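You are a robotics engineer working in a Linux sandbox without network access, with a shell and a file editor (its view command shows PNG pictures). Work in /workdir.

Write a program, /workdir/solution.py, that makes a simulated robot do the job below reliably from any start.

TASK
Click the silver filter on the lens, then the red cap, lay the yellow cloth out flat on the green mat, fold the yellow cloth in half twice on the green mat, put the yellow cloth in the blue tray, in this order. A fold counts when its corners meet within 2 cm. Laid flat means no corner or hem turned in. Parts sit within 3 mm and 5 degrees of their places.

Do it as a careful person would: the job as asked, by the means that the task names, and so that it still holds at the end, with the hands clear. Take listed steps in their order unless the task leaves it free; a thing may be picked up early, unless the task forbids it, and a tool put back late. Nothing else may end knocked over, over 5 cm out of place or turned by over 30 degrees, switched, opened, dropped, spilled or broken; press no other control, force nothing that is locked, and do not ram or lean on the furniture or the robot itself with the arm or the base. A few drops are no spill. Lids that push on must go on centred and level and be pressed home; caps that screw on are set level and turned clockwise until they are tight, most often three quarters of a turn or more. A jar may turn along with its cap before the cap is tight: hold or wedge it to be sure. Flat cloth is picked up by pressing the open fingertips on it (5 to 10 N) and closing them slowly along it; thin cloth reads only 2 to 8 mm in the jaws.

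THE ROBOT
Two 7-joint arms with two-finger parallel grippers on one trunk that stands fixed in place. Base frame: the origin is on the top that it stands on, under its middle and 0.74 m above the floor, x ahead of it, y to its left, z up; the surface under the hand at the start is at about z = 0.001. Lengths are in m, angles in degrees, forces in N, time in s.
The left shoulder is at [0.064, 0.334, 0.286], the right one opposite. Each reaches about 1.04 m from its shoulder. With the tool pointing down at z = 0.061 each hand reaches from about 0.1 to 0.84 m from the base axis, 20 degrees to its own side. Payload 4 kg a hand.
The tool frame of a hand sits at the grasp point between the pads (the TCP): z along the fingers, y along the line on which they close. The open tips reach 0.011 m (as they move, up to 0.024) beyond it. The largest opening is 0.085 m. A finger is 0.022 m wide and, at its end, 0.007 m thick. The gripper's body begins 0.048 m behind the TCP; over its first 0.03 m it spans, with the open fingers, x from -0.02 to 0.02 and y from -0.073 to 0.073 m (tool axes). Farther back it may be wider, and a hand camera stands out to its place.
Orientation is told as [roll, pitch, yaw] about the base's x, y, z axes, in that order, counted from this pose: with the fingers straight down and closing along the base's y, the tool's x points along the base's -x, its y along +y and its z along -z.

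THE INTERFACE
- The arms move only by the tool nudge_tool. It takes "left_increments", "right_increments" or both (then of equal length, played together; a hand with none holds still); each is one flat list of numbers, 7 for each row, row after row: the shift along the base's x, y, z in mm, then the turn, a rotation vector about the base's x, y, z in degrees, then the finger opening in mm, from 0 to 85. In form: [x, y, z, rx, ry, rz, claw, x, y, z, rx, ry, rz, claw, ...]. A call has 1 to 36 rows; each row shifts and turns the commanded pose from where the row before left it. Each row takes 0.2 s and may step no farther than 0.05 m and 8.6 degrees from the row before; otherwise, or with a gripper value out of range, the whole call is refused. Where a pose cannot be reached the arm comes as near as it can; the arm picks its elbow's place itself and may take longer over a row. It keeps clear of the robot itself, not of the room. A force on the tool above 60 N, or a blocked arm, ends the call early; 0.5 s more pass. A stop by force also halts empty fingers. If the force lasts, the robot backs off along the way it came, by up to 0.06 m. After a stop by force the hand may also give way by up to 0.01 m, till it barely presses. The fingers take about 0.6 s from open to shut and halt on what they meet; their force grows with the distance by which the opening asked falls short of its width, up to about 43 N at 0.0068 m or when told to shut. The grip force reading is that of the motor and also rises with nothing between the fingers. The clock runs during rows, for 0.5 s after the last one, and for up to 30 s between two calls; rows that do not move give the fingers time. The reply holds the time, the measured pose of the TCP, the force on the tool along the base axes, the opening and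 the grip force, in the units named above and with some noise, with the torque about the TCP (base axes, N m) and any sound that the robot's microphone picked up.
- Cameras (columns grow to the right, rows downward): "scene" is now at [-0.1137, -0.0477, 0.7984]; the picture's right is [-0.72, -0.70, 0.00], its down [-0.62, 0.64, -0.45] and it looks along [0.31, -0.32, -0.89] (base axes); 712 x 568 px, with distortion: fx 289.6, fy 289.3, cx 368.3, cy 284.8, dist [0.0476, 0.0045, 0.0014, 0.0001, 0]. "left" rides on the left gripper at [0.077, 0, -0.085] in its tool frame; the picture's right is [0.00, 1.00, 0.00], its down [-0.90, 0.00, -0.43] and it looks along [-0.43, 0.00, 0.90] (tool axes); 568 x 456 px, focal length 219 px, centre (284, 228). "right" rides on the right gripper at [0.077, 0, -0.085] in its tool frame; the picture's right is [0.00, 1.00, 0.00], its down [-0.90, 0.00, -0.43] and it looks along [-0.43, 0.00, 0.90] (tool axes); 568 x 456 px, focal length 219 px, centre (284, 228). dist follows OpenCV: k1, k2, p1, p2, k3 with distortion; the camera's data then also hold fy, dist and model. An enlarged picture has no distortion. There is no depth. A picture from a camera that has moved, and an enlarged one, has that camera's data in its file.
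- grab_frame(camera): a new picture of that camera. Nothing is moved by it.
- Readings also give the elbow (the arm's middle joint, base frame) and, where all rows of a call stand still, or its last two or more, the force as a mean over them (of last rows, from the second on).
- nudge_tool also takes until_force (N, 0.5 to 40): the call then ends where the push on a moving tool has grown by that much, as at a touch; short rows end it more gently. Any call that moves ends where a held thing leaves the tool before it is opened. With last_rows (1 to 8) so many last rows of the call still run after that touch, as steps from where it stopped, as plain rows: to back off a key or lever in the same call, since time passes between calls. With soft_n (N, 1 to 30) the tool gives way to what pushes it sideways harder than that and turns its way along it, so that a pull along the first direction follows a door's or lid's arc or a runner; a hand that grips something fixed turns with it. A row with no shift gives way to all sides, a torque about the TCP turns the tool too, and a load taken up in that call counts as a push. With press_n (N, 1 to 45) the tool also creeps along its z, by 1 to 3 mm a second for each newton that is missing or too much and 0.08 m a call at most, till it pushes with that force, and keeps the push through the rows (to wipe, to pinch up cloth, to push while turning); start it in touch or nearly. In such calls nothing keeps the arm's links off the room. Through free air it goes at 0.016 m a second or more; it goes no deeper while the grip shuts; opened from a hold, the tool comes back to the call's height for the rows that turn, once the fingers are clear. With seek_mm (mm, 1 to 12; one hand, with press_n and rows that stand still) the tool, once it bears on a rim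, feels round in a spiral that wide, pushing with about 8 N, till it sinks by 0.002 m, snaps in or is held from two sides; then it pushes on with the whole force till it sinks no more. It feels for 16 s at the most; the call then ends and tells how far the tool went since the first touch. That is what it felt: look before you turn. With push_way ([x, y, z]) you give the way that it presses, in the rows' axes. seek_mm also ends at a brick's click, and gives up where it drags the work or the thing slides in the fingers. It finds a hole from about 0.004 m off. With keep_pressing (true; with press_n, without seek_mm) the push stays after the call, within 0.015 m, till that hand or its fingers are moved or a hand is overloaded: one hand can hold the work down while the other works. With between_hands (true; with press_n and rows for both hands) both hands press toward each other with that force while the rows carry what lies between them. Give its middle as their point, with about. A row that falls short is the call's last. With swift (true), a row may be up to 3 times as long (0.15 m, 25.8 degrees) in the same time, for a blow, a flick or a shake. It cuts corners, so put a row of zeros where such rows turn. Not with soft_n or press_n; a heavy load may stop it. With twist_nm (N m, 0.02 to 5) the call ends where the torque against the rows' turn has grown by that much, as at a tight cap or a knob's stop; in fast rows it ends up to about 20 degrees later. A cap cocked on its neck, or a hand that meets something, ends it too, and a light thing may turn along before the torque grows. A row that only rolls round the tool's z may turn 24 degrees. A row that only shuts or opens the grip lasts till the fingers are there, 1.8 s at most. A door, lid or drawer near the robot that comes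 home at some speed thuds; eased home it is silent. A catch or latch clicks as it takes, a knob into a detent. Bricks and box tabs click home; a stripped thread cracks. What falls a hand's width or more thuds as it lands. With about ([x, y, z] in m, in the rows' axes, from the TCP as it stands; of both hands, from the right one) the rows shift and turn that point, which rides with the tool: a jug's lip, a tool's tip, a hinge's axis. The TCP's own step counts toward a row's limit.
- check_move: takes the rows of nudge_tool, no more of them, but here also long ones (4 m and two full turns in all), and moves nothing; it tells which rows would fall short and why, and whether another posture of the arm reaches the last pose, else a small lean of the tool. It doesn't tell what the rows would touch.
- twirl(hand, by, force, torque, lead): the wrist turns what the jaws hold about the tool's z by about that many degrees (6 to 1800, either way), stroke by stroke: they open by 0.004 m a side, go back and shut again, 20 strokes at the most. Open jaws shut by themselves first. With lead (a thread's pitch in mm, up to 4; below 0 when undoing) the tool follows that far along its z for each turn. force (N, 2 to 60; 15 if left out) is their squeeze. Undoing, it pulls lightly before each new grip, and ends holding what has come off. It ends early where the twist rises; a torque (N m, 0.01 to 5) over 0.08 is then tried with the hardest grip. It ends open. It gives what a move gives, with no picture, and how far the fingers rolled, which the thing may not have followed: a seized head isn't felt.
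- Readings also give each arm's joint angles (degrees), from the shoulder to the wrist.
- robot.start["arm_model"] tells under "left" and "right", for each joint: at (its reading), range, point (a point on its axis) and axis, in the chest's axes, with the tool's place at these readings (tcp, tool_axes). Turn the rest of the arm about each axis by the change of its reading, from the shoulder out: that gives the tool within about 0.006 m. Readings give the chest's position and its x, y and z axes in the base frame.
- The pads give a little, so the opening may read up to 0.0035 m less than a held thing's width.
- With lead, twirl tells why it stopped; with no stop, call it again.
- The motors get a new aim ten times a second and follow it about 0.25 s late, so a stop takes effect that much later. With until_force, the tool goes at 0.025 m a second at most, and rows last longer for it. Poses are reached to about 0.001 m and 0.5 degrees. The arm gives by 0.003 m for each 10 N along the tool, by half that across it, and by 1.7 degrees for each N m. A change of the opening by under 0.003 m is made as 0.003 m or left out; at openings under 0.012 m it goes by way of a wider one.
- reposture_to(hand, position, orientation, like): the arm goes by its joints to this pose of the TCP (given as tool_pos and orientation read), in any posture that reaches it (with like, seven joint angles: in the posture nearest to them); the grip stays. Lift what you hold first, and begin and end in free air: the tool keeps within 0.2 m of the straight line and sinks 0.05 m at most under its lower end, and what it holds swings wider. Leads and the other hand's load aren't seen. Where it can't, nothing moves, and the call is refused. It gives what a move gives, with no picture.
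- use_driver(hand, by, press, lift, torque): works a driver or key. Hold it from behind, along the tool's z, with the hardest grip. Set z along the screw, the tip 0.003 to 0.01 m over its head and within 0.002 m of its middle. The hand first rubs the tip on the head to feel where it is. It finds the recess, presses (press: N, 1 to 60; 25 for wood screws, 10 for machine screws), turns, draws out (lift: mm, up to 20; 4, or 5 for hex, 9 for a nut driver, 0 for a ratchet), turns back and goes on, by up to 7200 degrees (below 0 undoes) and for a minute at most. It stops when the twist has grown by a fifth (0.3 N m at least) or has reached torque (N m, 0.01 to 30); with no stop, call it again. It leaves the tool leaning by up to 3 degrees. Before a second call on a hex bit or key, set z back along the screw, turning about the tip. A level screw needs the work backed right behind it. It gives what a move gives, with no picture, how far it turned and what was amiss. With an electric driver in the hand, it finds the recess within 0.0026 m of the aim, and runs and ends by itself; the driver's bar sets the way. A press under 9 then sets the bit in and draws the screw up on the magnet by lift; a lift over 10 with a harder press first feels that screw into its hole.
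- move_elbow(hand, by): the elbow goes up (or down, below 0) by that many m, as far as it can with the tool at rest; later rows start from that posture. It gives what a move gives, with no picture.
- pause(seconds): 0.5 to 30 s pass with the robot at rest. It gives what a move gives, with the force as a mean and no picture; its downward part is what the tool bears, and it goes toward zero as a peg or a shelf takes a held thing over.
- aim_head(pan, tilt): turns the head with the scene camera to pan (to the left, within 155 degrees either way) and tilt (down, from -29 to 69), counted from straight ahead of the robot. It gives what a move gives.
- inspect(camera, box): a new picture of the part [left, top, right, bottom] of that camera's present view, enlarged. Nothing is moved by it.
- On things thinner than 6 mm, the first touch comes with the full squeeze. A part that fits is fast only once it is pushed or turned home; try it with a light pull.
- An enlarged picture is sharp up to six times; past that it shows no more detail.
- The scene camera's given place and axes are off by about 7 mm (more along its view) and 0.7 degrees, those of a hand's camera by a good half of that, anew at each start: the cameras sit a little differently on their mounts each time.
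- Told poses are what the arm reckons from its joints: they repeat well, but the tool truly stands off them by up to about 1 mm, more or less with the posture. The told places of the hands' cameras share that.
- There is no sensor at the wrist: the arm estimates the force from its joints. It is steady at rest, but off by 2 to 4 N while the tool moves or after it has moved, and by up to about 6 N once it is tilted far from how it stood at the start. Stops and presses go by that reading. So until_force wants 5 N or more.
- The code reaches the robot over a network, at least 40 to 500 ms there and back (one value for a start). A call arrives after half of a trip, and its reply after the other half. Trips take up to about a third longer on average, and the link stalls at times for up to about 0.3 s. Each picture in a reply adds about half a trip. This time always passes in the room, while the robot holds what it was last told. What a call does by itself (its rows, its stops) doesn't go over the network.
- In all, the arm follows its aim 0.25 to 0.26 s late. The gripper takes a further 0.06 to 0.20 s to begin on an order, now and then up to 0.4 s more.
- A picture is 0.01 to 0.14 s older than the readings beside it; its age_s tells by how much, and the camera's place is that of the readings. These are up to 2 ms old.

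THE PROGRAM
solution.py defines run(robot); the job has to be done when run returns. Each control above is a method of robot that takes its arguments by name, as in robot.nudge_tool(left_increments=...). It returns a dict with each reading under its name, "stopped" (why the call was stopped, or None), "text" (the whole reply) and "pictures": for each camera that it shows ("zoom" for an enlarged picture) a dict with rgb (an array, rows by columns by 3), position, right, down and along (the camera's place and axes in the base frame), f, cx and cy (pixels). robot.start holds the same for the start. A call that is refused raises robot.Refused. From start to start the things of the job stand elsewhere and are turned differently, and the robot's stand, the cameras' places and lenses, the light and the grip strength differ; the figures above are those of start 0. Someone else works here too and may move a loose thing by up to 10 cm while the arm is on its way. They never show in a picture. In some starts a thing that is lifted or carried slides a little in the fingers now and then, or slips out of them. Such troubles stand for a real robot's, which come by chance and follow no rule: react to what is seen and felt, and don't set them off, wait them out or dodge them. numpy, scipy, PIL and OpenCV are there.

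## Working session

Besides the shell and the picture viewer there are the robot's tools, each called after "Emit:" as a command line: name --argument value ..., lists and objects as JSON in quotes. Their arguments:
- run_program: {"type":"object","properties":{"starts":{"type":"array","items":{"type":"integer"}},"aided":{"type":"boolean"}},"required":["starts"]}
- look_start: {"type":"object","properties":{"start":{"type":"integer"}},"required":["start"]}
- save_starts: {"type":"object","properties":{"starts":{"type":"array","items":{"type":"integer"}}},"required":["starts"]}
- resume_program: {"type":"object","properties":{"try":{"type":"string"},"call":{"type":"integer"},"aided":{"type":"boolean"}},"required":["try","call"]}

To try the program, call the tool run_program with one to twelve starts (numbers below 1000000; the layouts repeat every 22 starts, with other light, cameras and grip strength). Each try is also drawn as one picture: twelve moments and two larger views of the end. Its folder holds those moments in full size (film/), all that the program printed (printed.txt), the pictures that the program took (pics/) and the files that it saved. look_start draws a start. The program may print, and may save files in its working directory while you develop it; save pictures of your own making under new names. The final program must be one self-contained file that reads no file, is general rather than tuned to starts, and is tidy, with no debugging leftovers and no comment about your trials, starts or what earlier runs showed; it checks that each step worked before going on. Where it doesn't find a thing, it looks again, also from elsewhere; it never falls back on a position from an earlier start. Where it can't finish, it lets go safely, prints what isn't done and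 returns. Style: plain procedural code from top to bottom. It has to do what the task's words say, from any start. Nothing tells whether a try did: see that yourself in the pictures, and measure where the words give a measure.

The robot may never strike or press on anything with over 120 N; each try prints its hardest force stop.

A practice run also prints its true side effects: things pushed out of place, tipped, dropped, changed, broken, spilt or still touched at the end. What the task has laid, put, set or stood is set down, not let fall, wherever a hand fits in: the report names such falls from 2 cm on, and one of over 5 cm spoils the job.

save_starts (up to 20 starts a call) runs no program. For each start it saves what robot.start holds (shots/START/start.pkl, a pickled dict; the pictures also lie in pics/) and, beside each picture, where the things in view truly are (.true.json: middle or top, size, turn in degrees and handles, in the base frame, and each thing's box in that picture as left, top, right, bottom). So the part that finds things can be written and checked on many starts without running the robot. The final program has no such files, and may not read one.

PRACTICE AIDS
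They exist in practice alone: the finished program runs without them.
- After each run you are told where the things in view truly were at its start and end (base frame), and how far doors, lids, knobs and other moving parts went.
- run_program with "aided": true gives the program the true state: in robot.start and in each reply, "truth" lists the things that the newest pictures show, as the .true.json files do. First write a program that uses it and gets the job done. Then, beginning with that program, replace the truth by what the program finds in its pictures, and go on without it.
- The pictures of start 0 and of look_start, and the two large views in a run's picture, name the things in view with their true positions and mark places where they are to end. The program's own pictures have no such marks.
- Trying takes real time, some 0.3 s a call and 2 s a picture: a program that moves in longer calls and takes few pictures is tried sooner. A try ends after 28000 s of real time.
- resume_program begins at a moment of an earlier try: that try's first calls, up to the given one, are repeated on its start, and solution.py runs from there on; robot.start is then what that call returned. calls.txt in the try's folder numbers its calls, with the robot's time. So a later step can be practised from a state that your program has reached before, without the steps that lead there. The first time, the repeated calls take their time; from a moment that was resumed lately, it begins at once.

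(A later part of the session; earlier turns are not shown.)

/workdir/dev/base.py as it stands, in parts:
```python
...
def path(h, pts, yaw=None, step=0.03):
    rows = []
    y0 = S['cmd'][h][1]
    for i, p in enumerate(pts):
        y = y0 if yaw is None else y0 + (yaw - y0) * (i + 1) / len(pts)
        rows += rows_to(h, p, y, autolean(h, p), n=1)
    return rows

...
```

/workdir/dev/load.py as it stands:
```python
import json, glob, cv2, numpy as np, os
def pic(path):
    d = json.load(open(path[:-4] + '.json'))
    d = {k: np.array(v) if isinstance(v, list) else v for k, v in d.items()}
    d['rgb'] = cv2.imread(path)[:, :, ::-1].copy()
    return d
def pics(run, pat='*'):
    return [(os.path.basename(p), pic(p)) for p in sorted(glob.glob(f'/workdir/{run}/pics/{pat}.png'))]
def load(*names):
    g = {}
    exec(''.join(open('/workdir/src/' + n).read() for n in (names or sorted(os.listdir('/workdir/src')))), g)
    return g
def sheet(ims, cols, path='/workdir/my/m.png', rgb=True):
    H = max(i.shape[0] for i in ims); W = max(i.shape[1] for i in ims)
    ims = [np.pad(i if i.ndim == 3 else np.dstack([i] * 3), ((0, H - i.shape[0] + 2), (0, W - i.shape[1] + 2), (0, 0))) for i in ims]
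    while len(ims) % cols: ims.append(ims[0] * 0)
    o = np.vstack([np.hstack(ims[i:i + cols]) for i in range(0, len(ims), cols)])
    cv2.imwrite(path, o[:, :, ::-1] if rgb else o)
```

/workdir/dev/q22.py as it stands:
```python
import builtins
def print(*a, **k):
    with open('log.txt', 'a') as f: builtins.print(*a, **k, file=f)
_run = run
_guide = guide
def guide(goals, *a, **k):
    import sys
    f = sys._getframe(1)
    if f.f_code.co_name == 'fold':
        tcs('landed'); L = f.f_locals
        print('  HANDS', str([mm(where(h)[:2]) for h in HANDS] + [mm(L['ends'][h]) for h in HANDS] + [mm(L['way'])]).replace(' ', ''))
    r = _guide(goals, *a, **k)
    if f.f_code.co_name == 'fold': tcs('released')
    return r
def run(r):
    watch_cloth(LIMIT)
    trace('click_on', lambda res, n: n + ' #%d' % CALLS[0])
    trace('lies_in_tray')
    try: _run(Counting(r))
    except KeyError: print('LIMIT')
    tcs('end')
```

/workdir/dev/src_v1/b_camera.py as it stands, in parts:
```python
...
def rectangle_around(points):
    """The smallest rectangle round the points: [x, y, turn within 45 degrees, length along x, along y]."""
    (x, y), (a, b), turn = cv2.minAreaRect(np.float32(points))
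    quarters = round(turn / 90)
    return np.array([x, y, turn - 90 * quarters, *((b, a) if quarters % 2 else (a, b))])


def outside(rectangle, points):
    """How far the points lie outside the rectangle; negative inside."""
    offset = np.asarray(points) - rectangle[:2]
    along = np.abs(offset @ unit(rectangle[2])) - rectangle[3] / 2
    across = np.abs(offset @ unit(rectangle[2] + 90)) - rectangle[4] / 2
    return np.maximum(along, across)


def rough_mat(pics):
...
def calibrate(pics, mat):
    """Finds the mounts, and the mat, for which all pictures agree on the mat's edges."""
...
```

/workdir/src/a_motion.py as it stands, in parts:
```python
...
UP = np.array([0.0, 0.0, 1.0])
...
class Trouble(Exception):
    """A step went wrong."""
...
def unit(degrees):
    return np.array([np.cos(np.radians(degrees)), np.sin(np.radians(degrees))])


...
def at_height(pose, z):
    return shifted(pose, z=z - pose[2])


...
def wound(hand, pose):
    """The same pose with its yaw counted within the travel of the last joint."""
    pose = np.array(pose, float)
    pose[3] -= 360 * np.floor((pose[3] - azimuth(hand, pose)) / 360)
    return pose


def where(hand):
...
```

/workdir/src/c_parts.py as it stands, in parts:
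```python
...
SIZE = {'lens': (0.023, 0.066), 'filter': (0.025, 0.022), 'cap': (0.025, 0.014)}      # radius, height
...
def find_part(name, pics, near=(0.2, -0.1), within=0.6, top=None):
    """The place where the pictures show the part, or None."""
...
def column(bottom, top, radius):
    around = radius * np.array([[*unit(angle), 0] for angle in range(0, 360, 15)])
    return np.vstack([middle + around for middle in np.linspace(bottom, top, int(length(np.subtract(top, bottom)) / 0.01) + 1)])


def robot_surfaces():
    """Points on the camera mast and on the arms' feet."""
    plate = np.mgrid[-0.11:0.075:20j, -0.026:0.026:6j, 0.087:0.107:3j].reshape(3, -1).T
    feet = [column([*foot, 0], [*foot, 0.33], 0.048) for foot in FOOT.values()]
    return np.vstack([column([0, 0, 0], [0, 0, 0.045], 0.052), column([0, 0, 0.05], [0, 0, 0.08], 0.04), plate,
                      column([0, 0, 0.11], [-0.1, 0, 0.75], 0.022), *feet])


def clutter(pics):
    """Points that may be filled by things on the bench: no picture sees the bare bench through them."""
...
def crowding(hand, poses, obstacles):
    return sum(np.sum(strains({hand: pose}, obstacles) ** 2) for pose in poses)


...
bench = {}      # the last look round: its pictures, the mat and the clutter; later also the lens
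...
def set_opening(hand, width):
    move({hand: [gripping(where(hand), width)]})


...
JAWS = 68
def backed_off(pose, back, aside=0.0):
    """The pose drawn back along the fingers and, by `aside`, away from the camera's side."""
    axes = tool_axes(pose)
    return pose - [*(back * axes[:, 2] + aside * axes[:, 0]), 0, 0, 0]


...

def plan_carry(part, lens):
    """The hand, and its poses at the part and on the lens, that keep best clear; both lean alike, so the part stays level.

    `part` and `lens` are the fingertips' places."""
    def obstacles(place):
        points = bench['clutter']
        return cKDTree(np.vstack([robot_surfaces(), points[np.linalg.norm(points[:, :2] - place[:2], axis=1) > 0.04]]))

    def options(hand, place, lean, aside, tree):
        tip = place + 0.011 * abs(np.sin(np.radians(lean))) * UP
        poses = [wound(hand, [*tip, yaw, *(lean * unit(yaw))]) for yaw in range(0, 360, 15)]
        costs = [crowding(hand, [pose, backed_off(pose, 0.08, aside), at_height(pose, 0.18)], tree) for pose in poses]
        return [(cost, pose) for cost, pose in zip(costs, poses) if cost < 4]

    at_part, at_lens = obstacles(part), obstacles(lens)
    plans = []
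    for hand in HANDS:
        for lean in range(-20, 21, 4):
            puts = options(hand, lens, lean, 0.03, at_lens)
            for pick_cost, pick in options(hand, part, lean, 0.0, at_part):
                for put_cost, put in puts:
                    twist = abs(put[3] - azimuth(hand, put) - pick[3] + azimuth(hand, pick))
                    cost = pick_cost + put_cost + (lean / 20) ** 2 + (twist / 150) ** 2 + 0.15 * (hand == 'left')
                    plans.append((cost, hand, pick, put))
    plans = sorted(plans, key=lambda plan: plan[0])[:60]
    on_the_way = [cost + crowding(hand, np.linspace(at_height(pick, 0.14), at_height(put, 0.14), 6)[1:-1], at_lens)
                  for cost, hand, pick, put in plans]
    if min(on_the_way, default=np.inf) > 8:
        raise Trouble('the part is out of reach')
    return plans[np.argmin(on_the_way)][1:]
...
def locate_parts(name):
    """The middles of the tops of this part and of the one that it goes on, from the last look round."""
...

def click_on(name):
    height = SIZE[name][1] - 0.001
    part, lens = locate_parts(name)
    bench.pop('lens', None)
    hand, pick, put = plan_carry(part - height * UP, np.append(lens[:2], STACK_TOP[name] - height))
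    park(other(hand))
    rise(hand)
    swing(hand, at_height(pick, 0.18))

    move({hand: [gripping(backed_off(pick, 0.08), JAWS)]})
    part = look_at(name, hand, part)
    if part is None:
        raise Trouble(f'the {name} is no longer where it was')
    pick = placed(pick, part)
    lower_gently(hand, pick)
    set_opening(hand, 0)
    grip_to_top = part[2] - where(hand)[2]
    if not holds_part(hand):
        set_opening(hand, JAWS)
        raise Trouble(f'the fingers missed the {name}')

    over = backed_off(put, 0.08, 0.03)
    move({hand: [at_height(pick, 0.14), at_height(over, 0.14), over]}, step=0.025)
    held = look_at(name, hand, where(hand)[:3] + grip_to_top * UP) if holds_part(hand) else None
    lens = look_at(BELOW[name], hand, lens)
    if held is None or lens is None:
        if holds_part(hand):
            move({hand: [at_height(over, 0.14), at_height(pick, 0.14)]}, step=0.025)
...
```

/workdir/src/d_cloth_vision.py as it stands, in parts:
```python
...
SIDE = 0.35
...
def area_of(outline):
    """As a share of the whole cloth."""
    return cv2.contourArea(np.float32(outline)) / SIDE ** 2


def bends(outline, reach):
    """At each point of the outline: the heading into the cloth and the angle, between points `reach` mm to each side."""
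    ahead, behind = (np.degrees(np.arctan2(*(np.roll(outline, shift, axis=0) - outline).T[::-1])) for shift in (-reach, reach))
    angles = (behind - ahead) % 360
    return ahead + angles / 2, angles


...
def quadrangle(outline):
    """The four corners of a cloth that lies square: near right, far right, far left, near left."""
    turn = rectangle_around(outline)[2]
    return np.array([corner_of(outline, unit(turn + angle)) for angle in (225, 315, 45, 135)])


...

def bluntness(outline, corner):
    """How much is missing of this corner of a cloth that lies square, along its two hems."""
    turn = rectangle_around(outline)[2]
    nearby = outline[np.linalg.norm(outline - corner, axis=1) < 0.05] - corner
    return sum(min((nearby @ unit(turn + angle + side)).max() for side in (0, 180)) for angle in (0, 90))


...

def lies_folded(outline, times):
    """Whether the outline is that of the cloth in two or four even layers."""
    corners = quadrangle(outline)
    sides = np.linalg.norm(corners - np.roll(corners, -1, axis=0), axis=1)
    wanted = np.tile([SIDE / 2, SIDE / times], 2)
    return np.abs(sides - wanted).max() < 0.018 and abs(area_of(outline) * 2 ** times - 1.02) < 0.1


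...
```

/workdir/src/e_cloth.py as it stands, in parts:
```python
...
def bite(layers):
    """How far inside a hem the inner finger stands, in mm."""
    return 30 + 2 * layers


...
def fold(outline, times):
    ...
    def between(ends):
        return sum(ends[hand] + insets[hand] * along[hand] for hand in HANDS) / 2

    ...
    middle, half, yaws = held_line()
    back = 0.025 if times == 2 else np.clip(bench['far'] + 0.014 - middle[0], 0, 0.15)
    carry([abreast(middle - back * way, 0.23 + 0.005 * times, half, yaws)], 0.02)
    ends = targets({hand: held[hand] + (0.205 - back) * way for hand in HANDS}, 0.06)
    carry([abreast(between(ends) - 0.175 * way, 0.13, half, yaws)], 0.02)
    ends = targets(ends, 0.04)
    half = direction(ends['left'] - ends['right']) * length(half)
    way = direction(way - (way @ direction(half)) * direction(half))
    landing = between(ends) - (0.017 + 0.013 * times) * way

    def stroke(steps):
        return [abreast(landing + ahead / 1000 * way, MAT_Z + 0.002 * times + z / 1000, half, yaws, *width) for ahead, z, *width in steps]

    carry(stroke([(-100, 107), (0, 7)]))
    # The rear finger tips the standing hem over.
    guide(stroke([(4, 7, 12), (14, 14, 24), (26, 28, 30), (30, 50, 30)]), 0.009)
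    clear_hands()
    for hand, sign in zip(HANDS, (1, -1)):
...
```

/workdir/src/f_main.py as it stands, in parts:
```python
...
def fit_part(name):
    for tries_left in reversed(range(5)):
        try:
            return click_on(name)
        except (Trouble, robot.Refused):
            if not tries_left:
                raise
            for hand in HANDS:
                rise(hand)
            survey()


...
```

View /workdir/my/m.png

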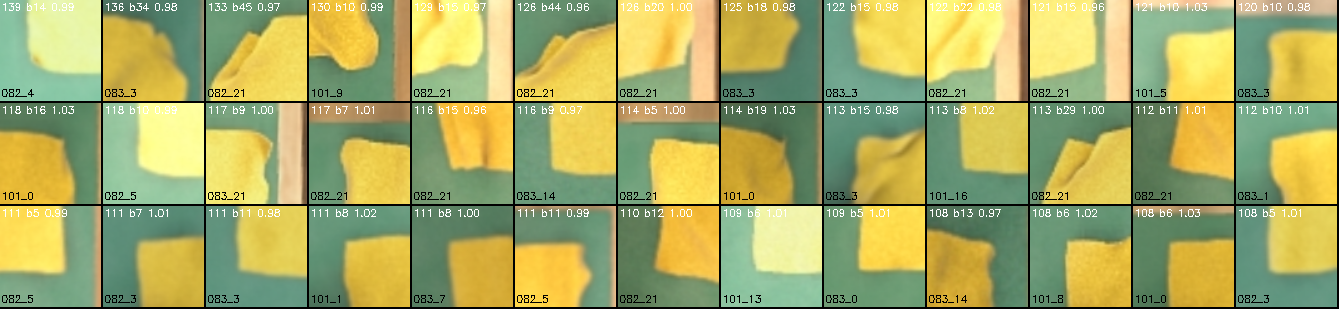

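```bash
cd /workdir && cat > dev/t13.py <<'P'
import sys; sys.path.insert(0,'/workdir/dev')
from load import *
g=load(); globals().update(g)
P=[(n,dict(p,name=n[4:-4])) for n,p in pics('runs/101_start21') if 'zoom' not in n and 47<int(n[:3])<79]
print([n for n,_ in P]); P=[p for _,p in P]
mat=calibrate(P,rough_mat(P)); bench.update(mat=mat,clutter=clutter(P),pics=P)
C=bench['clutter']; L=C[np.linalg.norm(C[:,:2]-[0.221,-0.414],axis=1)<0.04]
print([(round(z,3),int((L[:,2]==z).sum())) for z in np.unique(L[:,2])])
part,lens=locate_parts('cap'); print(part,lens)
h,pick,put=plan_carry(part-0.013*UP,np.append(lens[:2],0.069)); print(h,pick.round(3),put.round(3))
T=cKDTree(np.vstack([robot_surfaces(),C[np.linalg.norm(C[:,:2]-part[:2],axis=1)>0.04],column([*lens[:2],0],[*lens[:2],0.078],0.025)]))
for lean in (-16,-8,0,8,16):
    print(lean,[round(crowding('right',[p,backed_off(p,0.08),at_height(p,0.18)],T),1) for p in [wound('right',[*part[:2],0.002,y,*(lean*unit(y))]) for y in range(0,360,15)]])
P
python3 dev/t13.py | sed 's/np.float64//g; s/[()]//g'
```

```text
['056_right.png', '058_right.png', '061_right.png', '063_right.png', '066_scene.png', '068_left.png', '071_left.png', '073_left.png']
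[0.015, 4, 0.035, 1]
[ 0.19477273 -0.49295455  0.014     ] [ 0.22375 -0.4125   0.078  ]
right [ 1.950e-01 -4.930e-01  3.000e-03 -1.500e+01 -7.727e+00  2.071e+00] [ 0.224 -0.412  0.071  0.    -8.    -0.   ]
-16 [3.6, 3.1, 4.7, 51.3, 196.7, 492.6, 960.0, 1562.3, 2041.2, 2110.2, 1722.5, 1123.7, 599.9, 263.8, 76.3, 10.1, 0.2, 1.0, 2.7, 2.7, 17.2, 53.5, 0.9, 2.7]
-8 [4.7, 14.9, 40.1, 86.4, 169.1, 284.0, 413.6, 534.3, 616.4, 626.9, 562.9, 450.1, 320.2, 198.4, 105.6, 50.2, 19.2, 4.6, 2.0, 3.4, 8.5, 43.1, 1.7, 2.8]
0 [87.8, 86.7, 86.3, 86.3, 86.3, 86.5, 87.5, 89.4, 89.1, 88.2, 88.7, 88.8, 87.8, 86.7, 86.3, 86.3, 86.3, 86.5, 87.5, 89.4, 89.3, 116.3, 88.7, 88.8]
8 [320.2, 198.4, 105.6, 50.2, 19.2, 4.6, 2.0, 3.4, 1.8, 0.8, 1.7, 2.8, 4.7, 14.9, 40.1, 86.6, 169.4, 284.2, 413.8, 534.4, 616.4, 638.2, 562.9, 450.1]
16 [599.9, 263.8, 76.3, 10.1, 0.2, 1.0, 2.7, 2.7, 1.1, 0.3, 0.9, 2.7, 3.6, 3.1, 4.6, 51.7, 198.0, 494.0, 960.8, 1562.4, 2042.4, 2112.0, 1722.6, 1123.7]
```

```bash
cd /workdir && python3 - <<'P'
s=open('src/c_parts.py').read()
s=s.replace('''def plan_carry(part, lens):
    """The hand, and its poses at the part and on the lens, that keep best clear; both lean alike, so the part stays level.

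    `part` and `lens` are the fingertips' places."""
    def obstacles(place):
        points = bench['clutter']
        return''','''def plan_carry(part, lens, shunned):
    """The hand, and its poses at the part and on the lens, that keep best clear; both lean alike, so the part stays level.

    `part` and `lens` are the fingertips' places; `shunned` lists yaws at which the hand did not get down to the part."""
    cap = find_part('cap', bench['pics'])
    points = np.vstack([bench['clutter'], column([*lens[:2], 0], lens + 0.01 * UP, 0.025)]
                       + ([] if cap is None else [column([*cap, 0], [*cap, SIZE['cap'][1]], 0.025)]))

    def obstacles(place):
        return''')
s=s.replace('''                for put_cost, put in puts:
                    twist''','''                pick_cost += 3 * sum(abs(unit(pick[3]) @ unit(yaw)) > 0.85 for yaw in shunned)
                for put_cost, put in puts:
                    twist''')
s=s.replace("def click_on(name):","def click_on(name, shunned):").replace("STACK_TOP[name] - height))\n","STACK_TOP[name] - height), shunned)\n")
s=s.replace('''        set_opening(hand, JAWS)
        raise Trouble(f'the fingers missed the {name}')''','''        if where(hand)[2] > pick[2] + 0.006:
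            shunned.append(pick[3])
        set_opening(hand, JAWS)
        raise Trouble(f'the fingers missed the {name}')''')
open('src/c_parts.py','w').write(s)
s=open('src/f_main.py').read()
s=s.replace('''    for tries_left in reversed(range(5)):
        try:
            return click_on(name)''','''    shunned = []
    for tries_left in reversed(range(7)):
        try:
            return click_on(name, shunned)''')
open('src/f_main.py','w').write(s)
s=open('src/d_cloth_vision.py').read()
a=s.index('def bluntness'); b=s.index('def lies_folded')
s=s[:a]+'''def is_whole(outline, corner):
    """Whether this corner of a cloth that lies square is pointed, with nothing missing along its two hems."""
    turn = rectangle_around(outline)[2]
    gaps = np.linalg.norm(outline - corner, axis=1)
    nearby = outline[gaps < 0.05] - corner
    missing = sum(min((nearby @ unit(turn + angle + side)).max() for side in (0, 180)) for angle in (0, 90))
    return missing < 0.024 and bends(outline, 14)[1][gaps < 0.012].min() < 127


def lies_flat(outline, least):
    corners = quadrangle(outline)
    sides = np.linalg.norm(corners - np.roll(corners, 1, axis=0), axis=1)
    return (area_of(outline) > least and sides.min() > SIDE - 0.026 and outside(bench['mat'], outline).max() < 0.006
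            and all(is_whole(outline, corner) for corner in corners))


'''+s[b:]
open('src/d_cloth_vision.py','w').write(s)
s=open('src/e_cloth.py').read()
s=s.replace("return 30 + 2 * layers","return 24 + 8 * layers")
s=s.replace("""    landing = between(ends) - (0.017 + 0.013 * times) * way
""","""    landing = between(ends) - (0.021 + 0.007 * times) * way
    if times == 1:      # The lower layer is left to peep out where the next fold is taken up, or the fingers would miss it.
        landing += [0, 0.008 * np.sign(bench['tray'][1] - bench['lane'])]
""")
open('src/e_cloth.py','w').write(s)
P
sed -i 's/lambda res, n: n + /lambda res, n, *_: n + /' dev/q22.py; sed -i 's/,0.069)); print/,0.069),[]); print/' dev/t13.py; python3 dev/t13.py | sed -n 4p; grep -E "fold |see_cloth" runs/101_start5/log.txt | tail -4 | cut -c1-200;  grep -E "fold " runs/101_start1/log.txt | cut -c1-200; dev/mk.sh q22 "" "LIMIT=7"
```

```text
right [ 1.9500e-01 -4.9300e-01  4.0000e-03  2.4000e+02  8.0000e+00  1.3856e+01] [ 2.24e-01 -4.12e-01  7.20e-02  2.70e+02  0.00e+00  1.60e+01]
    fold [(427,-495,269,0,0),(433,-235,269,0,0)] [24, 24]
  561 see_cloth #183 (a0.534,[186,363,175,352],(0.51,[[282,-520,7],[305,-527,5],[312,-177,3],[311,-171,3]]))
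    fold [(353,-203,356,12,-1),(458,-198,176,-6,0)] [28, 245]
  see_cloth (a0.522,[184,358,167,340],(0.5,[[284,-508,7],[307,-515,5],[311,-173,8],[308,-171,9]]))
    fold [(432,-520,270,0,0),(431,-253,270,0,0)] [31, 88]
    fold [(433,-517,271,0,0),(443,-258,91,0,-3)] [27, 27]
    fold [(353,-241,358,6,0),(459,-238,178,0,0)] [51, 31]
```

Emit:
run_program --starts '[0,1,2,4,6,8,10,11,12,13,16,21]' --aided true

```text
start 0: the program ran to its end; ended at 686 s after 223 calls; force stops 0; side effects: none; picture: runs/102_start0/film.png
truly, at the start (base frame, m): zoom lens middle [0.356, -0.072, 0.033], turned 12.0 degrees; silver filter middle [0.258, -0.094, 0.011], turned -125.0 degrees; red cap middle [0.036, -0.14, 0.008], turned 4.0 degrees; yellow cloth middle [0.236, -0.431, 0.012], its own corners [[0.076, -0.447, 0.014], [0.157, -0.63, 0.003], [0.346, -0.377, 0.003], [0.374, -0.277, 0.01]], 43% lying open; green mat top [0.228, -0.43, 0.002], turned 90.0 degrees; lens tray top [0.14, -0.83, 0.004], turned -93.0 degrees; dust blower middle [0.568, -0.37, 0.063], turned 90.0 degrees; white stock carton middle [0.558, -0.6, 0.038], turned -84.0 degrees; dusting brush middle [0.548, -0.481, 0.004], turned -65.0 degrees; white stock carton middle [0.57, -0.678, 0.038], turned -93.0 degrees; white stock carton middle [0.563, -0.24, 0.03], turned -86.0 degrees; white stock carton middle [0.558, -0.756, 0.038], turned -88.0 degrees
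truly, at the end (base frame, m): zoom lens middle [0.356, -0.073, 0.033], turned 12.0 degrees; silver filter middle [0.356, -0.073, 0.067], turned -138.0 degrees; red cap middle [0.356, -0.073, 0.075], turned 52.0 degrees; yellow cloth middle [0.133, -0.832, 0.01], its own corners [[0.049, -0.916, 0.005], [0.055, -0.916, 0.011], [0.069, -0.92, 0.007], [0.048, -0.912, 0.032]], 26% lying open; green mat top [0.228, -0.43, 0.002], turned 90.0 degrees; lens tray top [0.14, -0.83, 0.004], turned -93.0 degrees; wiring chart middle [0.517, 0.315, 0.133], turned -90.0 degrees; blue tray middle [0.14, -0.83, 0.014], turned -93.0 degrees; white stock carton middle [0.558, -0.756, 0.038], turned -88.0 degrees; white stock carton middle [0.57, -0.678, 0.038], turned -93.0 degrees; blue patch plug middle [0.138, 0.095, 0.008], turned -25.0 degrees; white stock carton middle [0.558, -0.6, 0.038], turned -84.0 degrees; green patch plug middle [0.103, 0.12, 0.008], turned -25.0 degrees

start 1: the program ran to its end; ended at 667 s after 202 calls; force stops 0; side effects: none; picture: runs/102_start1/film.png
truly, at the start (base frame, m): zoom lens middle [0.279, -0.128, 0.033], turned 11.0 degrees; silver filter middle [0.104, -0.129, 0.011], turned -93.0 degrees; red cap middle [0.191, -0.051, 0.007], turned -89.0 degrees; yellow cloth middle [0.192, -0.42, 0.012], its own corners [[0.036, -0.458, 0.015], [0.142, -0.629, 0.003], [0.293, -0.351, 0.003], [0.306, -0.248, 0.01]], 43% lying open; green mat top [0.228, -0.43, 0.002], turned 90.0 degrees; lens tray top [0.116, -0.829, 0.004], turned -92.0 degrees; white stock carton middle [0.563, -0.24, 0.03], turned -86.0 degrees; dust blower middle [0.568, -0.37, 0.063], turned 90.0 degrees; white stock carton middle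 [0.558, -0.6, 0.038], turned -84.0 degrees; dusting brush middle [0.549, -0.481, 0.004], turned -65.0 degrees; wiring chart middle [0.517, 0.315, 0.133], turned -90.0 degrees; white stock carton middle [0.57, -0.678, 0.038], turned -93.0 degrees
truly, at the end (base frame, m): zoom lens middle [0.278, -0.128, 0.033], turned 10.0 degrees; silver filter middle [0.278, -0.128, 0.067], turned -80.0 degrees; red cap middle [0.278, -0.128, 0.075], turned -100.0 degrees; yellow cloth middle [0.111, -0.822, 0.009], its own corners [[0.034, -0.917, 0.008], [0.036, -0.916, 0.009], [0.029, -0.915, 0.012], [0.035, -0.906, 0.017]], 27% lying open; green mat top [0.228, -0.43, 0.002], turned 90.0 degrees; lens tray top [0.116, -0.829, 0.004], turned -92.0 degrees; wiring chart middle [0.517, 0.315, 0.133], turned -90.0 degrees; blue tray middle [0.116, -0.829, 0.014], turned -92.0 degrees; white stock carton middle [0.558, -0.756, 0.038], turned -88.0 degrees; white stock carton middle [0.57, -0.678, 0.038], turned -93.0 degrees; blue patch plug middle [0.138, 0.095, 0.008], turned -25.0 degrees; white stock carton middle [0.558, -0.6, 0.038], turned -84.0 degrees; green patch plug middle [0.103, 0.12, 0.008], turned -25.0 degrees

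start 2: the program ran to its end; ended at 625 s after 196 calls; force stops 0; side effects: none; picture: runs/102_start2/film.png
truly, at the start (base frame, m): zoom lens middle [0.224, -0.127, 0.033], turned 80.0 degrees; silver filter middle [0.352, -0.07, 0.011], turned 91.0 degrees; red cap middle [0.133, -0.03, 0.007], turned -67.0 degrees; yellow cloth middle [0.205, -0.415, 0.012], its own corners [[0.057, -0.475, 0.016], [0.184, -0.629, 0.003], [0.297, -0.334, 0.003], [0.296, -0.23, 0.011]], 43% lying open; green mat top [0.228, -0.43, 0.002], turned 90.0 degrees; lens tray top [0.195, -0.834, 0.004], turned -86.0 degrees; white stock carton middle [0.558, -0.6, 0.038], turned -84.0 degrees; white stock carton middle [0.57, -0.678, 0.038], turned -93.0 degrees; white stock carton middle [0.558, -0.756, 0.038], turned -88.0 degrees; dusting brush middle [0.548, -0.481, 0.004], turned -65.0 degrees; white stock carton middle [0.57, -0.834, 0.038], turned -99.0 degrees; dust blower middle [0.568, -0.37, 0.063], turned 90.0 degrees; white stock carton middle [0.563, -0.24, 0.03], turned -86.0 degrees
truly, at the end (base frame, m): zoom lens middle [0.223, -0.128, 0.033], turned 79.0 degrees; silver filter middle [0.223, -0.128, 0.067], turned 107.0 degrees; red cap middle [0.223, -0.128, 0.075], turned -98.0 degrees; yellow cloth middle [0.193, -0.831, 0.009], its own corners [[0.12, -0.922, 0.005], [0.113, -0.927, 0.005], [0.106, -0.925, 0.005], [0.114, -0.907, 0.02]], 27% lying open; green mat top [0.228, -0.43, 0.002], turned 90.0 degrees; lens tray top [0.195, -0.834, 0.004], turned -86.0 degrees; wiring chart middle [0.517, 0.315, 0.133], turned -90.0 degrees; blue tray middle [0.195, -0.834, 0.014], turned -86.0 degrees; white stock carton middle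 [0.558, -0.756, 0.038], turned -88.0 degrees; blue patch plug middle [0.138, 0.095, 0.008], turned -25.0 degrees; white stock carton middle [0.57, -0.678, 0.038], turned -93.0 degrees; white stock carton middle [0.558, -0.6, 0.038], turned -84.0 degrees; green patch plug middle [0.103, 0.12, 0.008], turned -25.0 degrees

start 4: the program ran to its end; ended at 902 s after 279 calls; force stops 0; side effects: lens cloth is still touched; picture: runs/102_start4/film.png
truly, at the start (base frame, m): zoom lens middle [0.031, -0.12, 0.033], turned -42.0 degrees; silver filter middle [0.328, -0.086, 0.011], turned -64.0 degrees; red cap middle [0.101, -0.037, 0.007], turned -78.0 degrees; yellow cloth middle [0.281, -0.451, 0.012], its own corners [[0.162, -0.557, 0.015], [0.334, -0.659, 0.003], [0.341, -0.345, 0.003], [0.305, -0.246, 0.011]], 42% lying open; green mat top [0.228, -0.43, 0.002], turned 90.0 degrees; lens tray top [0.108, -0.834, 0.004], turned -89.0 degrees; white stock carton middle [0.558, -0.6, 0.038], turned -84.0 degrees; dust blower middle [0.568, -0.37, 0.063], turned 90.0 degrees; dusting brush middle [0.548, -0.481, 0.004], turned -65.0 degrees; white stock carton middle [0.57, -0.678, 0.038], turned -93.0 degrees; white stock carton middle [0.563, -0.24, 0.03], turned -86.0 degrees; white stock carton middle [0.558, -0.756, 0.038], turned -88.0 degrees; wiring chart middle [0.517, 0.315, 0.133], turned -90.0 degrees
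truly, at the end (base frame, m): zoom lens middle [0.031, -0.12, 0.033], turned -43.0 degrees; silver filter middle [0.031, -0.12, 0.067], turned 17.0 degrees; red cap middle [0.031, -0.12, 0.075], turned -64.0 degrees; yellow cloth middle [0.163, -0.391, 0.013], its own corners [[0.282, -0.279, 0.015], [0.23, -0.268, 0.003], [0.142, -0.563, 0.014], [0.18, -0.54, 0.003]], 33% lying open; green mat top [0.228, -0.43, 0.002], turned 90.0 degrees; lens tray top [0.108, -0.834, 0.004], turned -89.0 degrees; wiring chart middle [0.517, 0.315, 0.133], turned -90.0 degrees; dust blower middle [0.568, -0.37, 0.063], turned 90.0 degrees; dusting brush middle [0.548, -0.481, 0.004], turned -65.0 degrees; white stock carton middle [0.558, -0.6, 0.038], turned -84.0 degrees; white stock carton middle [0.563, -0.24, 0.03], turned -86.0 degrees; blue patch plug middle [0.138, 0.095, 0.008], turned -25.0 degrees; green patch plug middle [0.103, 0.12, 0.008], turned -25.0 degrees

start 6: the program ran to its end; ended at 847 s after 256 calls; force stops 0; side effects: none; picture: runs/102_start6/film.png
truly, at the start (base frame, m): zoom lens middle [0.15, -0.025, 0.033], turned -154.0 degrees; silver filter middle [0.165, -0.125, 0.011], turned -53.0 degrees; red cap middle [0.01, -0.111, 0.007], turned 166.0 degrees; yellow cloth middle [0.193, -0.4, 0.012], its own corners [[0.049, -0.47, 0.015], [0.188, -0.614, 0.003], [0.277, -0.311, 0.003], [0.269, -0.208, 0.011]], 43% lying open; green mat top [0.228, -0.43, 0.002], turned 90.0 degrees; lens tray top [0.104, -0.839, 0.004], turned -91.0 degrees; white stock carton middle [0.558, -0.6, 0.038], turned -84.0 degrees; dusting brush middle [0.549, -0.481, 0.004], turned -65.0 degrees; white stock carton middle [0.57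, -0.678, 0.038], turned -93.0 degrees; dust blower middle [0.568, -0.37, 0.063], turned 90.0 degrees; white stock carton middle [0.558, -0.756, 0.038], turned -88.0 degrees; white stock carton middle [0.563, -0.24, 0.03], turned -86.0 degrees; white stock carton middle [0.57, -0.834, 0.038], turned -99.0 degrees
truly, at the end (base frame, m): zoom lens middle [0.15, -0.025, 0.033], turned -154.0 degrees; silver filter middle [0.15, -0.025, 0.067], turned -53.0 degrees; red cap middle [0.15, -0.025, 0.075], turned -178.0 degrees; yellow cloth middle [0.095, -0.84, 0.01], its own corners [[0.007, -0.925, 0.007], [0.019, -0.921, 0.016], [0.005, -0.924, 0.012], [0.013, -0.911, 0.018]], 26% lying open; green mat top [0.228, -0.43, 0.002], turned 90.0 degrees; lens tray top [0.104, -0.839, 0.004], turned -91.0 degrees; wiring chart middle [0.517, 0.315, 0.133], turned -90.0 degrees; blue tray middle [0.104, -0.839, 0.014], turned -91.0 degrees; white stock carton middle [0.558, -0.756, 0.038], turned -88.0 degrees; blue patch plug middle [0.138, 0.095, 0.008], turned -25.0 degrees; white stock carton middle [0.57, -0.678, 0.038], turned -93.0 degrees; white stock carton middle [0.558, -0.6, 0.038], turned -84.0 degrees; green patch plug middle [0.103, 0.12, 0.008], turned -25.0 degrees

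start 8: the program ran to its end; ended at 819 s after 256 calls; force stops 0; side effects: none; picture: runs/102_start8/film.png
truly, at the start (base frame, m): zoom lens middle [0.32, -0.108, 0.033], turned 14.0 degrees; silver filter middle [0.175, -0.077, 0.011], turned -94.0 degrees; red cap middle [0.033, -0.103, 0.007], turned -178.0 degrees; yellow cloth middle [0.241, -0.431, 0.012], its own corners [[0.087, -0.478, 0.015], [0.202, -0.643, 0.003], [0.339, -0.359, 0.003], [0.346, -0.254, 0.01]], 43% lying open; green mat top [0.228, -0.43, 0.002], turned 90.0 degrees; lens tray top [0.244, -0.833, 0.004], turned -88.0 degrees; dust blower middle [0.568, -0.37, 0.063], turned 90.0 degrees; dusting brush middle [0.549, -0.481, 0.004], turned -65.0 degrees; white stock carton middle [0.558, -0.6, 0.038], turned -84.0 degrees; white stock carton middle [0.563, -0.24, 0.03], turned -86.0 degrees; white stock carton middle [0.57, -0.678, 0.038], turned -93.0 degrees
truly, at the end (base frame, m): zoom lens middle [0.32, -0.109, 0.033], turned 14.0 degrees; silver filter middle [0.32, -0.109, 0.067], turned -125.0 degrees; red cap middle [0.32, -0.109, 0.075], turned -149.0 degrees; yellow cloth middle [0.158, -0.359, 0.011], its own corners [[0.232, -0.52, 0.008], [0.2, -0.522, 0.003], [0.181, -0.175, 0.003], [0.169, -0.18, 0.009]], 31% lying open; green mat top [0.228, -0.43, 0.002], turned 90.0 degrees; lens tray top [0.244, -0.833, 0.004], turned -88.0 degrees; wiring chart middle [0.517, 0.315, 0.133], turned -90.0 degrees; dust blower middle [0.568, -0.37, 0.063], turned 90.0 degrees; dusting brush middle [0.549, -0.481, 0.004], turned -65.0 degrees; white stock carton middle [0.558, -0.6, 0.038], turned -84.0 degrees; white stock carton middle [0.563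, -0.24, 0.03], turned -86.0 degrees; blue patch plug middle [0.138, 0.095, 0.008], turned -25.0 degrees; green patch plug middle [0.103, 0.12, 0.008], turned -25.0 degrees

start 10: the program ran to its end; ended at 708 s after 225 calls; force stops 0; side effects: none; picture: runs/102_start10/film.png
truly, at the start (base frame, m): zoom lens middle [0.255, -0.07, 0.033], turned -179.0 degrees; silver filter middle [0.011, -0.098, 0.012], turned 156.0 degrees; red cap middle [0.167, 0.002, 0.007], turned 136.0 degrees; yellow cloth middle [0.239, -0.358, 0.012], its own corners [[0.098, -0.435, 0.015], [0.244, -0.572, 0.003], [0.32, -0.267, 0.003], [0.307, -0.163, 0.01]], 43% lying open; green mat top [0.228, -0.38, 0.002], turned 90.0 degrees; lens tray top [0.137, -0.777, 0.004], turned -89.0 degrees; white stock carton middle [0.558, -0.55, 0.038], turned -84.0 degrees; dusting brush middle [0.549, -0.431, 0.004], turned -65.0 degrees; dust blower middle [0.568, -0.32, 0.063], turned 90.0 degrees; white stock carton middle [0.57, -0.628, 0.038], turned -93.0 degrees; white stock carton middle [0.558, -0.706, 0.038], turned -88.0 degrees; white stock carton middle [0.563, -0.19, 0.03], turned -86.0 degrees; white stock carton middle [0.57, -0.784, 0.038], turned -99.0 degrees
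truly, at the end (base frame, m): zoom lens middle [0.255, -0.071, 0.033], turned -180.0 degrees; silver filter middle [0.255, -0.071, 0.067], turned -176.0 degrees; red cap middle [0.255, -0.071, 0.075], turned 123.0 degrees; yellow cloth middle [0.134, -0.771, 0.012], its own corners [[0.05, -0.849, 0.007], [0.048, -0.846, 0.016], [0.038, -0.849, 0.019], [0.068, -0.861, 0.017]], 26% lying open; green mat top [0.228, -0.38, 0.002], turned 90.0 degrees; lens tray top [0.137, -0.777, 0.004], turned -89.0 degrees; wiring chart middle [0.517, 0.365, 0.133], turned -90.0 degrees; blue tray middle [0.137, -0.777, 0.014], turned -89.0 degrees; blue patch plug middle [0.138, 0.145, 0.008], turned -25.0 degrees; green patch plug middle [0.103, 0.17, 0.008], turned -25.0 degrees; white stock carton middle [0.558, -0.706, 0.038], turned -88.0 degrees; white stock carton middle [0.57, -0.628, 0.038], turned -93.0 degrees; white stock carton middle [0.558, -0.55, 0.038], turned -84.0 degrees

start 11: the program ran to its end; ended at 596 s after 196 calls; force stops 0; side effects: none; picture: runs/102_start11/film.png
truly, at the start (base frame, m): zoom lens middle [0.29, -0.135, 0.033], turned 160.0 degrees; silver filter middle [0.143, -0.12, 0.011], turned -12.0 degrees; red cap middle [0.167, 0.017, 0.007], turned 60.0 degrees; yellow cloth middle [0.202, -0.45, 0.012], its own corners [[0.063, -0.529, 0.015], [0.211, -0.664, 0.003], [0.282, -0.356, 0.003], [0.266, -0.253, 0.011]], 43% lying open; green mat top [0.228, -0.43, 0.002], turned 90.0 degrees; lens tray top [0.16, -0.837, 0.004], turned -90.0 degrees; white stock carton middle [0.558, -0.6, 0.038], turned -84.0 degrees; white stock carton middle [0.57, -0.678, 0.038], turned -93.0 degrees; dusting brush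 middle [0.548, -0.481, 0.004], turned -65.0 degrees; dust blower middle [0.568, -0.37, 0.063], turned 90.0 degrees; white stock carton middle [0.558, -0.756, 0.038], turned -88.0 degrees; white stock carton middle [0.563, -0.24, 0.03], turned -86.0 degrees; white stock carton middle [0.57, -0.834, 0.038], turned -99.0 degrees
truly, at the end (base frame, m): zoom lens middle [0.289, -0.137, 0.033], turned 160.0 degrees; silver filter middle [0.289, -0.137, 0.067], turned -36.0 degrees; red cap middle [0.289, -0.137, 0.075], turned 27.0 degrees; yellow cloth middle [0.159, -0.839, 0.009], its own corners [[0.072, -0.922, 0.005], [0.078, -0.928, 0.005], [0.07, -0.924, 0.014], [0.069, -0.911, 0.017]], 26% lying open; green mat top [0.228, -0.43, 0.002], turned 90.0 degrees; lens tray top [0.16, -0.837, 0.004], turned -90.0 degrees; wiring chart middle [0.517, 0.315, 0.133], turned -90.0 degrees; blue tray middle [0.16, -0.837, 0.014], turned -90.0 degrees; white stock carton middle [0.558, -0.756, 0.038], turned -88.0 degrees; white stock carton middle [0.57, -0.678, 0.038], turned -93.0 degrees; blue patch plug middle [0.138, 0.095, 0.008], turned -25.0 degrees; white stock carton middle [0.558, -0.6, 0.038], turned -84.0 degrees; green patch plug middle [0.103, 0.12, 0.008], turned -25.0 degrees

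start 12: the program ran to its end; ended at 732 s after 246 calls; force stops 0; side effects: none; picture: runs/102_start12/film.png
truly, at the start (base frame, m): zoom lens middle [0.211, -0.022, 0.033], turned 90.0 degrees; silver filter middle [0.109, 0.015, 0.011], turned 164.0 degrees; red cap middle [0.03, -0.094, 0.008], turned -167.0 degrees; yellow cloth middle [0.247, -0.365, 0.012], its own corners [[0.101, -0.431, 0.015], [0.237, -0.579, 0.003], [0.334, -0.279, 0.003], [0.328, -0.175, 0.011]], 43% lying open; green mat top [0.228, -0.38, 0.002], turned 90.0 degrees; lens tray top [0.116, -0.776, 0.004], turned -92.0 degrees; white stock carton middle [0.558, -0.55, 0.038], turned -84.0 degrees; white stock carton middle [0.57, -0.628, 0.038], turned -93.0 degrees; white stock carton middle [0.558, -0.706, 0.038], turned -88.0 degrees; white stock carton middle [0.563, -0.19, 0.03], turned -86.0 degrees; dusting brush middle [0.548, -0.431, 0.004], turned -65.0 degrees; dust blower middle [0.568, -0.32, 0.063], turned 90.0 degrees; white stock carton middle [0.57, -0.784, 0.038], turned -99.0 degrees
truly, at the end (base frame, m): zoom lens middle [0.212, -0.023, 0.033], turned 91.0 degrees; silver filter middle [0.212, -0.023, 0.067], turned 148.0 degrees; red cap middle [0.212, -0.023, 0.075], turned -134.0 degrees; yellow cloth middle [0.102, -0.769, 0.01], its own corners [[0.027, -0.85, 0.006], [0.029, -0.854, 0.006], [0.019, -0.865, 0.016], [0.028, -0.863, 0.017]], 27% lying open; green mat top [0.228, -0.38, 0.002], turned 90.0 degrees; lens tray top [0.116, -0.776, 0.004], turned -92.0 degrees; wiring chart middle [0.517, 0.365, 0.133], turned -90.0 degrees; blue tray middle [0.116, -0.776, 0.014], turned -92.0 degrees; blue patch plug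 middle [0.138, 0.145, 0.008], turned -25.0 degrees; green patch plug middle [0.103, 0.17, 0.008], turned -25.0 degrees; white stock carton middle [0.558, -0.706, 0.038], turned -88.0 degrees; white stock carton middle [0.57, -0.628, 0.038], turned -93.0 degrees; white stock carton middle [0.558, -0.55, 0.038], turned -84.0 degrees

start 13: the program ran to its end; ended at 649 s after 221 calls; force stops 0; side effects: none; picture: runs/102_start13/film.png
truly, at the start (base frame, m): zoom lens middle [0.218, -0.102, 0.033], turned -106.0 degrees; silver filter middle [0.383, -0.082, 0.011], turned 40.0 degrees; red cap middle [0.118, -0.02, 0.007], turned -52.0 degrees; yellow cloth middle [0.237, -0.42, 0.012], its own corners [[0.108, -0.515, 0.015], [0.271, -0.631, 0.003], [0.306, -0.319, 0.003], [0.278, -0.217, 0.011]], 43% lying open; green mat top [0.228, -0.43, 0.002], turned 90.0 degrees; lens tray top [0.142, -0.832, 0.004], turned -95.0 degrees; white stock carton middle [0.558, -0.6, 0.038], turned -84.0 degrees; white stock carton middle [0.57, -0.678, 0.038], turned -93.0 degrees; dusting brush middle [0.549, -0.481, 0.004], turned -65.0 degrees; white stock carton middle [0.558, -0.756, 0.038], turned -88.0 degrees; dust blower middle [0.568, -0.37, 0.063], turned 90.0 degrees; white stock carton middle [0.563, -0.24, 0.03], turned -86.0 degrees; white stock carton middle [0.57, -0.834, 0.038], turned -99.0 degrees
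truly, at the end (base frame, m): zoom lens middle [0.217, -0.103, 0.033], turned -106.0 degrees; silver filter middle [0.217, -0.103, 0.067], turned 49.0 degrees; red cap middle [0.217, -0.103, 0.075], turned -72.0 degrees; yellow cloth middle [0.137, -0.824, 0.009], its own corners [[0.06, -0.899, 0.006], [0.063, -0.898, 0.007], [0.044, -0.921, 0.008], [0.056, -0.898, 0.013]], 29% lying open; green mat top [0.228, -0.43, 0.002], turned 90.0 degrees; lens tray top [0.142, -0.832, 0.004], turned -95.0 degrees; wiring chart middle [0.517, 0.315, 0.133], turned -90.0 degrees; blue tray middle [0.142, -0.832, 0.014], turned -95.0 degrees; white stock carton middle [0.558, -0.756, 0.038], turned -88.0 degrees; white stock carton middle [0.57, -0.678, 0.038], turned -93.0 degrees; blue patch plug middle [0.138, 0.095, 0.008], turned -25.0 degrees; white stock carton middle [0.558, -0.6, 0.038], turned -84.0 degrees; green patch plug middle [0.103, 0.12, 0.008], turned -25.0 degrees

start 16: the program ran to its end; ended at 684 s after 225 calls; force stops 0; side effects: none; picture: runs/102_start16/film.png
truly, at the start (base frame, m): zoom lens middle [0.327, -0.115, 0.033], turned -40.0 degrees; silver filter middle [0.238, -0.057, 0.011], turned 100.0 degrees; red cap middle [0.063, -0.083, 0.007], turned -76.0 degrees; yellow cloth middle [0.205, -0.458, 0.012], its own corners [[0.061, -0.527, 0.015], [0.198, -0.673, 0.003], [0.292, -0.371, 0.003], [0.284, -0.267, 0.01]], 43% lying open; green mat top [0.228, -0.43, 0.002], turned 90.0 degrees; lens tray top [0.14, -0.829, 0.004], turned -87.0 degrees; dust blower middle [0.568, -0.37, 0.063], turned 90.0 degrees; white stock carton middle [0.558, -0.6, 0.038], turned -84.0 degrees; dusting brush middle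 [0.549, -0.481, 0.004], turned -65.0 degrees; white stock carton middle [0.57, -0.678, 0.038], turned -93.0 degrees; white stock carton middle [0.563, -0.24, 0.03], turned -86.0 degrees; white stock carton middle [0.558, -0.756, 0.038], turned -88.0 degrees
truly, at the end (base frame, m): zoom lens middle [0.326, -0.116, 0.033], turned -38.0 degrees; silver filter middle [0.326, -0.116, 0.067], turned 95.0 degrees; red cap middle [0.326, -0.116, 0.075], turned -42.0 degrees; yellow cloth middle [0.135, -0.827, 0.008], its own corners [[0.053, -0.915, 0.011], [0.061, -0.922, 0.009], [0.061, -0.923, 0.014], [0.054, -0.912, 0.015]], 27% lying open; green mat top [0.228, -0.43, 0.002], turned 90.0 degrees; lens tray top [0.14, -0.829, 0.004], turned -87.0 degrees; wiring chart middle [0.517, 0.315, 0.133], turned -90.0 degrees; blue tray middle [0.14, -0.829, 0.014], turned -87.0 degrees; white stock carton middle [0.558, -0.756, 0.038], turned -88.0 degrees; white stock carton middle [0.57, -0.678, 0.038], turned -93.0 degrees; blue patch plug middle [0.138, 0.095, 0.008], turned -25.0 degrees; white stock carton middle [0.558, -0.6, 0.038], turned -84.0 degrees; green patch plug middle [0.103, 0.12, 0.008], turned -25.0 degrees

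start 21: the program ran to its end; ended at 698 s after 214 calls; force stops 0; side effects: none; picture: runs/102_start21/film.png
truly, at the start (base frame, m): zoom lens middle [0.221, -0.414, 0.033], turned -91.0 degrees; silver filter middle [0.351, -0.466, 0.011], turned 24.0 degrees; red cap middle [0.262, -0.517, 0.007], turned 67.0 degrees; yellow cloth middle [0.142, -0.064, 0.012], its own corners [[0.24, 0.064, 0.015], [0.051, 0.131, 0.003], [0.105, -0.181, 0.003], [0.16, -0.269, 0.011]], 43% lying open; green mat top [0.172, -0.07, 0.002], turned -90.0 degrees; lens tray top [0.306, 0.344, 0.004], turned 88.0 degrees; red patch plug middle [0.402, -0.585, 0.008], turned 155.0 degrees; white patch plug middle [0.367, -0.63, 0.008], turned 155.0 degrees; yellow patch plug middle [0.332, -0.575, 0.008], turned 155.0 degrees; green patch plug middle [0.297, -0.62, 0.008], turned 155.0 degrees; blue patch plug middle [0.262, -0.595, 0.008], turned 155.0 degrees
truly, at the end (base frame, m): zoom lens middle [0.221, -0.414, 0.033], turned -91.0 degrees; silver filter middle [0.221, -0.414, 0.067], turned 21.0 degrees; red cap middle [0.221, -0.414, 0.075], turned 83.0 degrees; yellow cloth middle [0.141, -0.027, 0.015], its own corners [[0.261, -0.024, 0.003], [0.114, 0.168, 0.003], [0.192, -0.1, 0.003], [0.123, -0.211, 0.017]], 35% lying open; green mat top [0.172, -0.07, 0.002], turned -90.0 degrees; lens tray top [0.306, 0.344, 0.004], turned 88.0 degrees; blue tray middle [0.306, 0.344, 0.014], turned 88.0 degrees
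```

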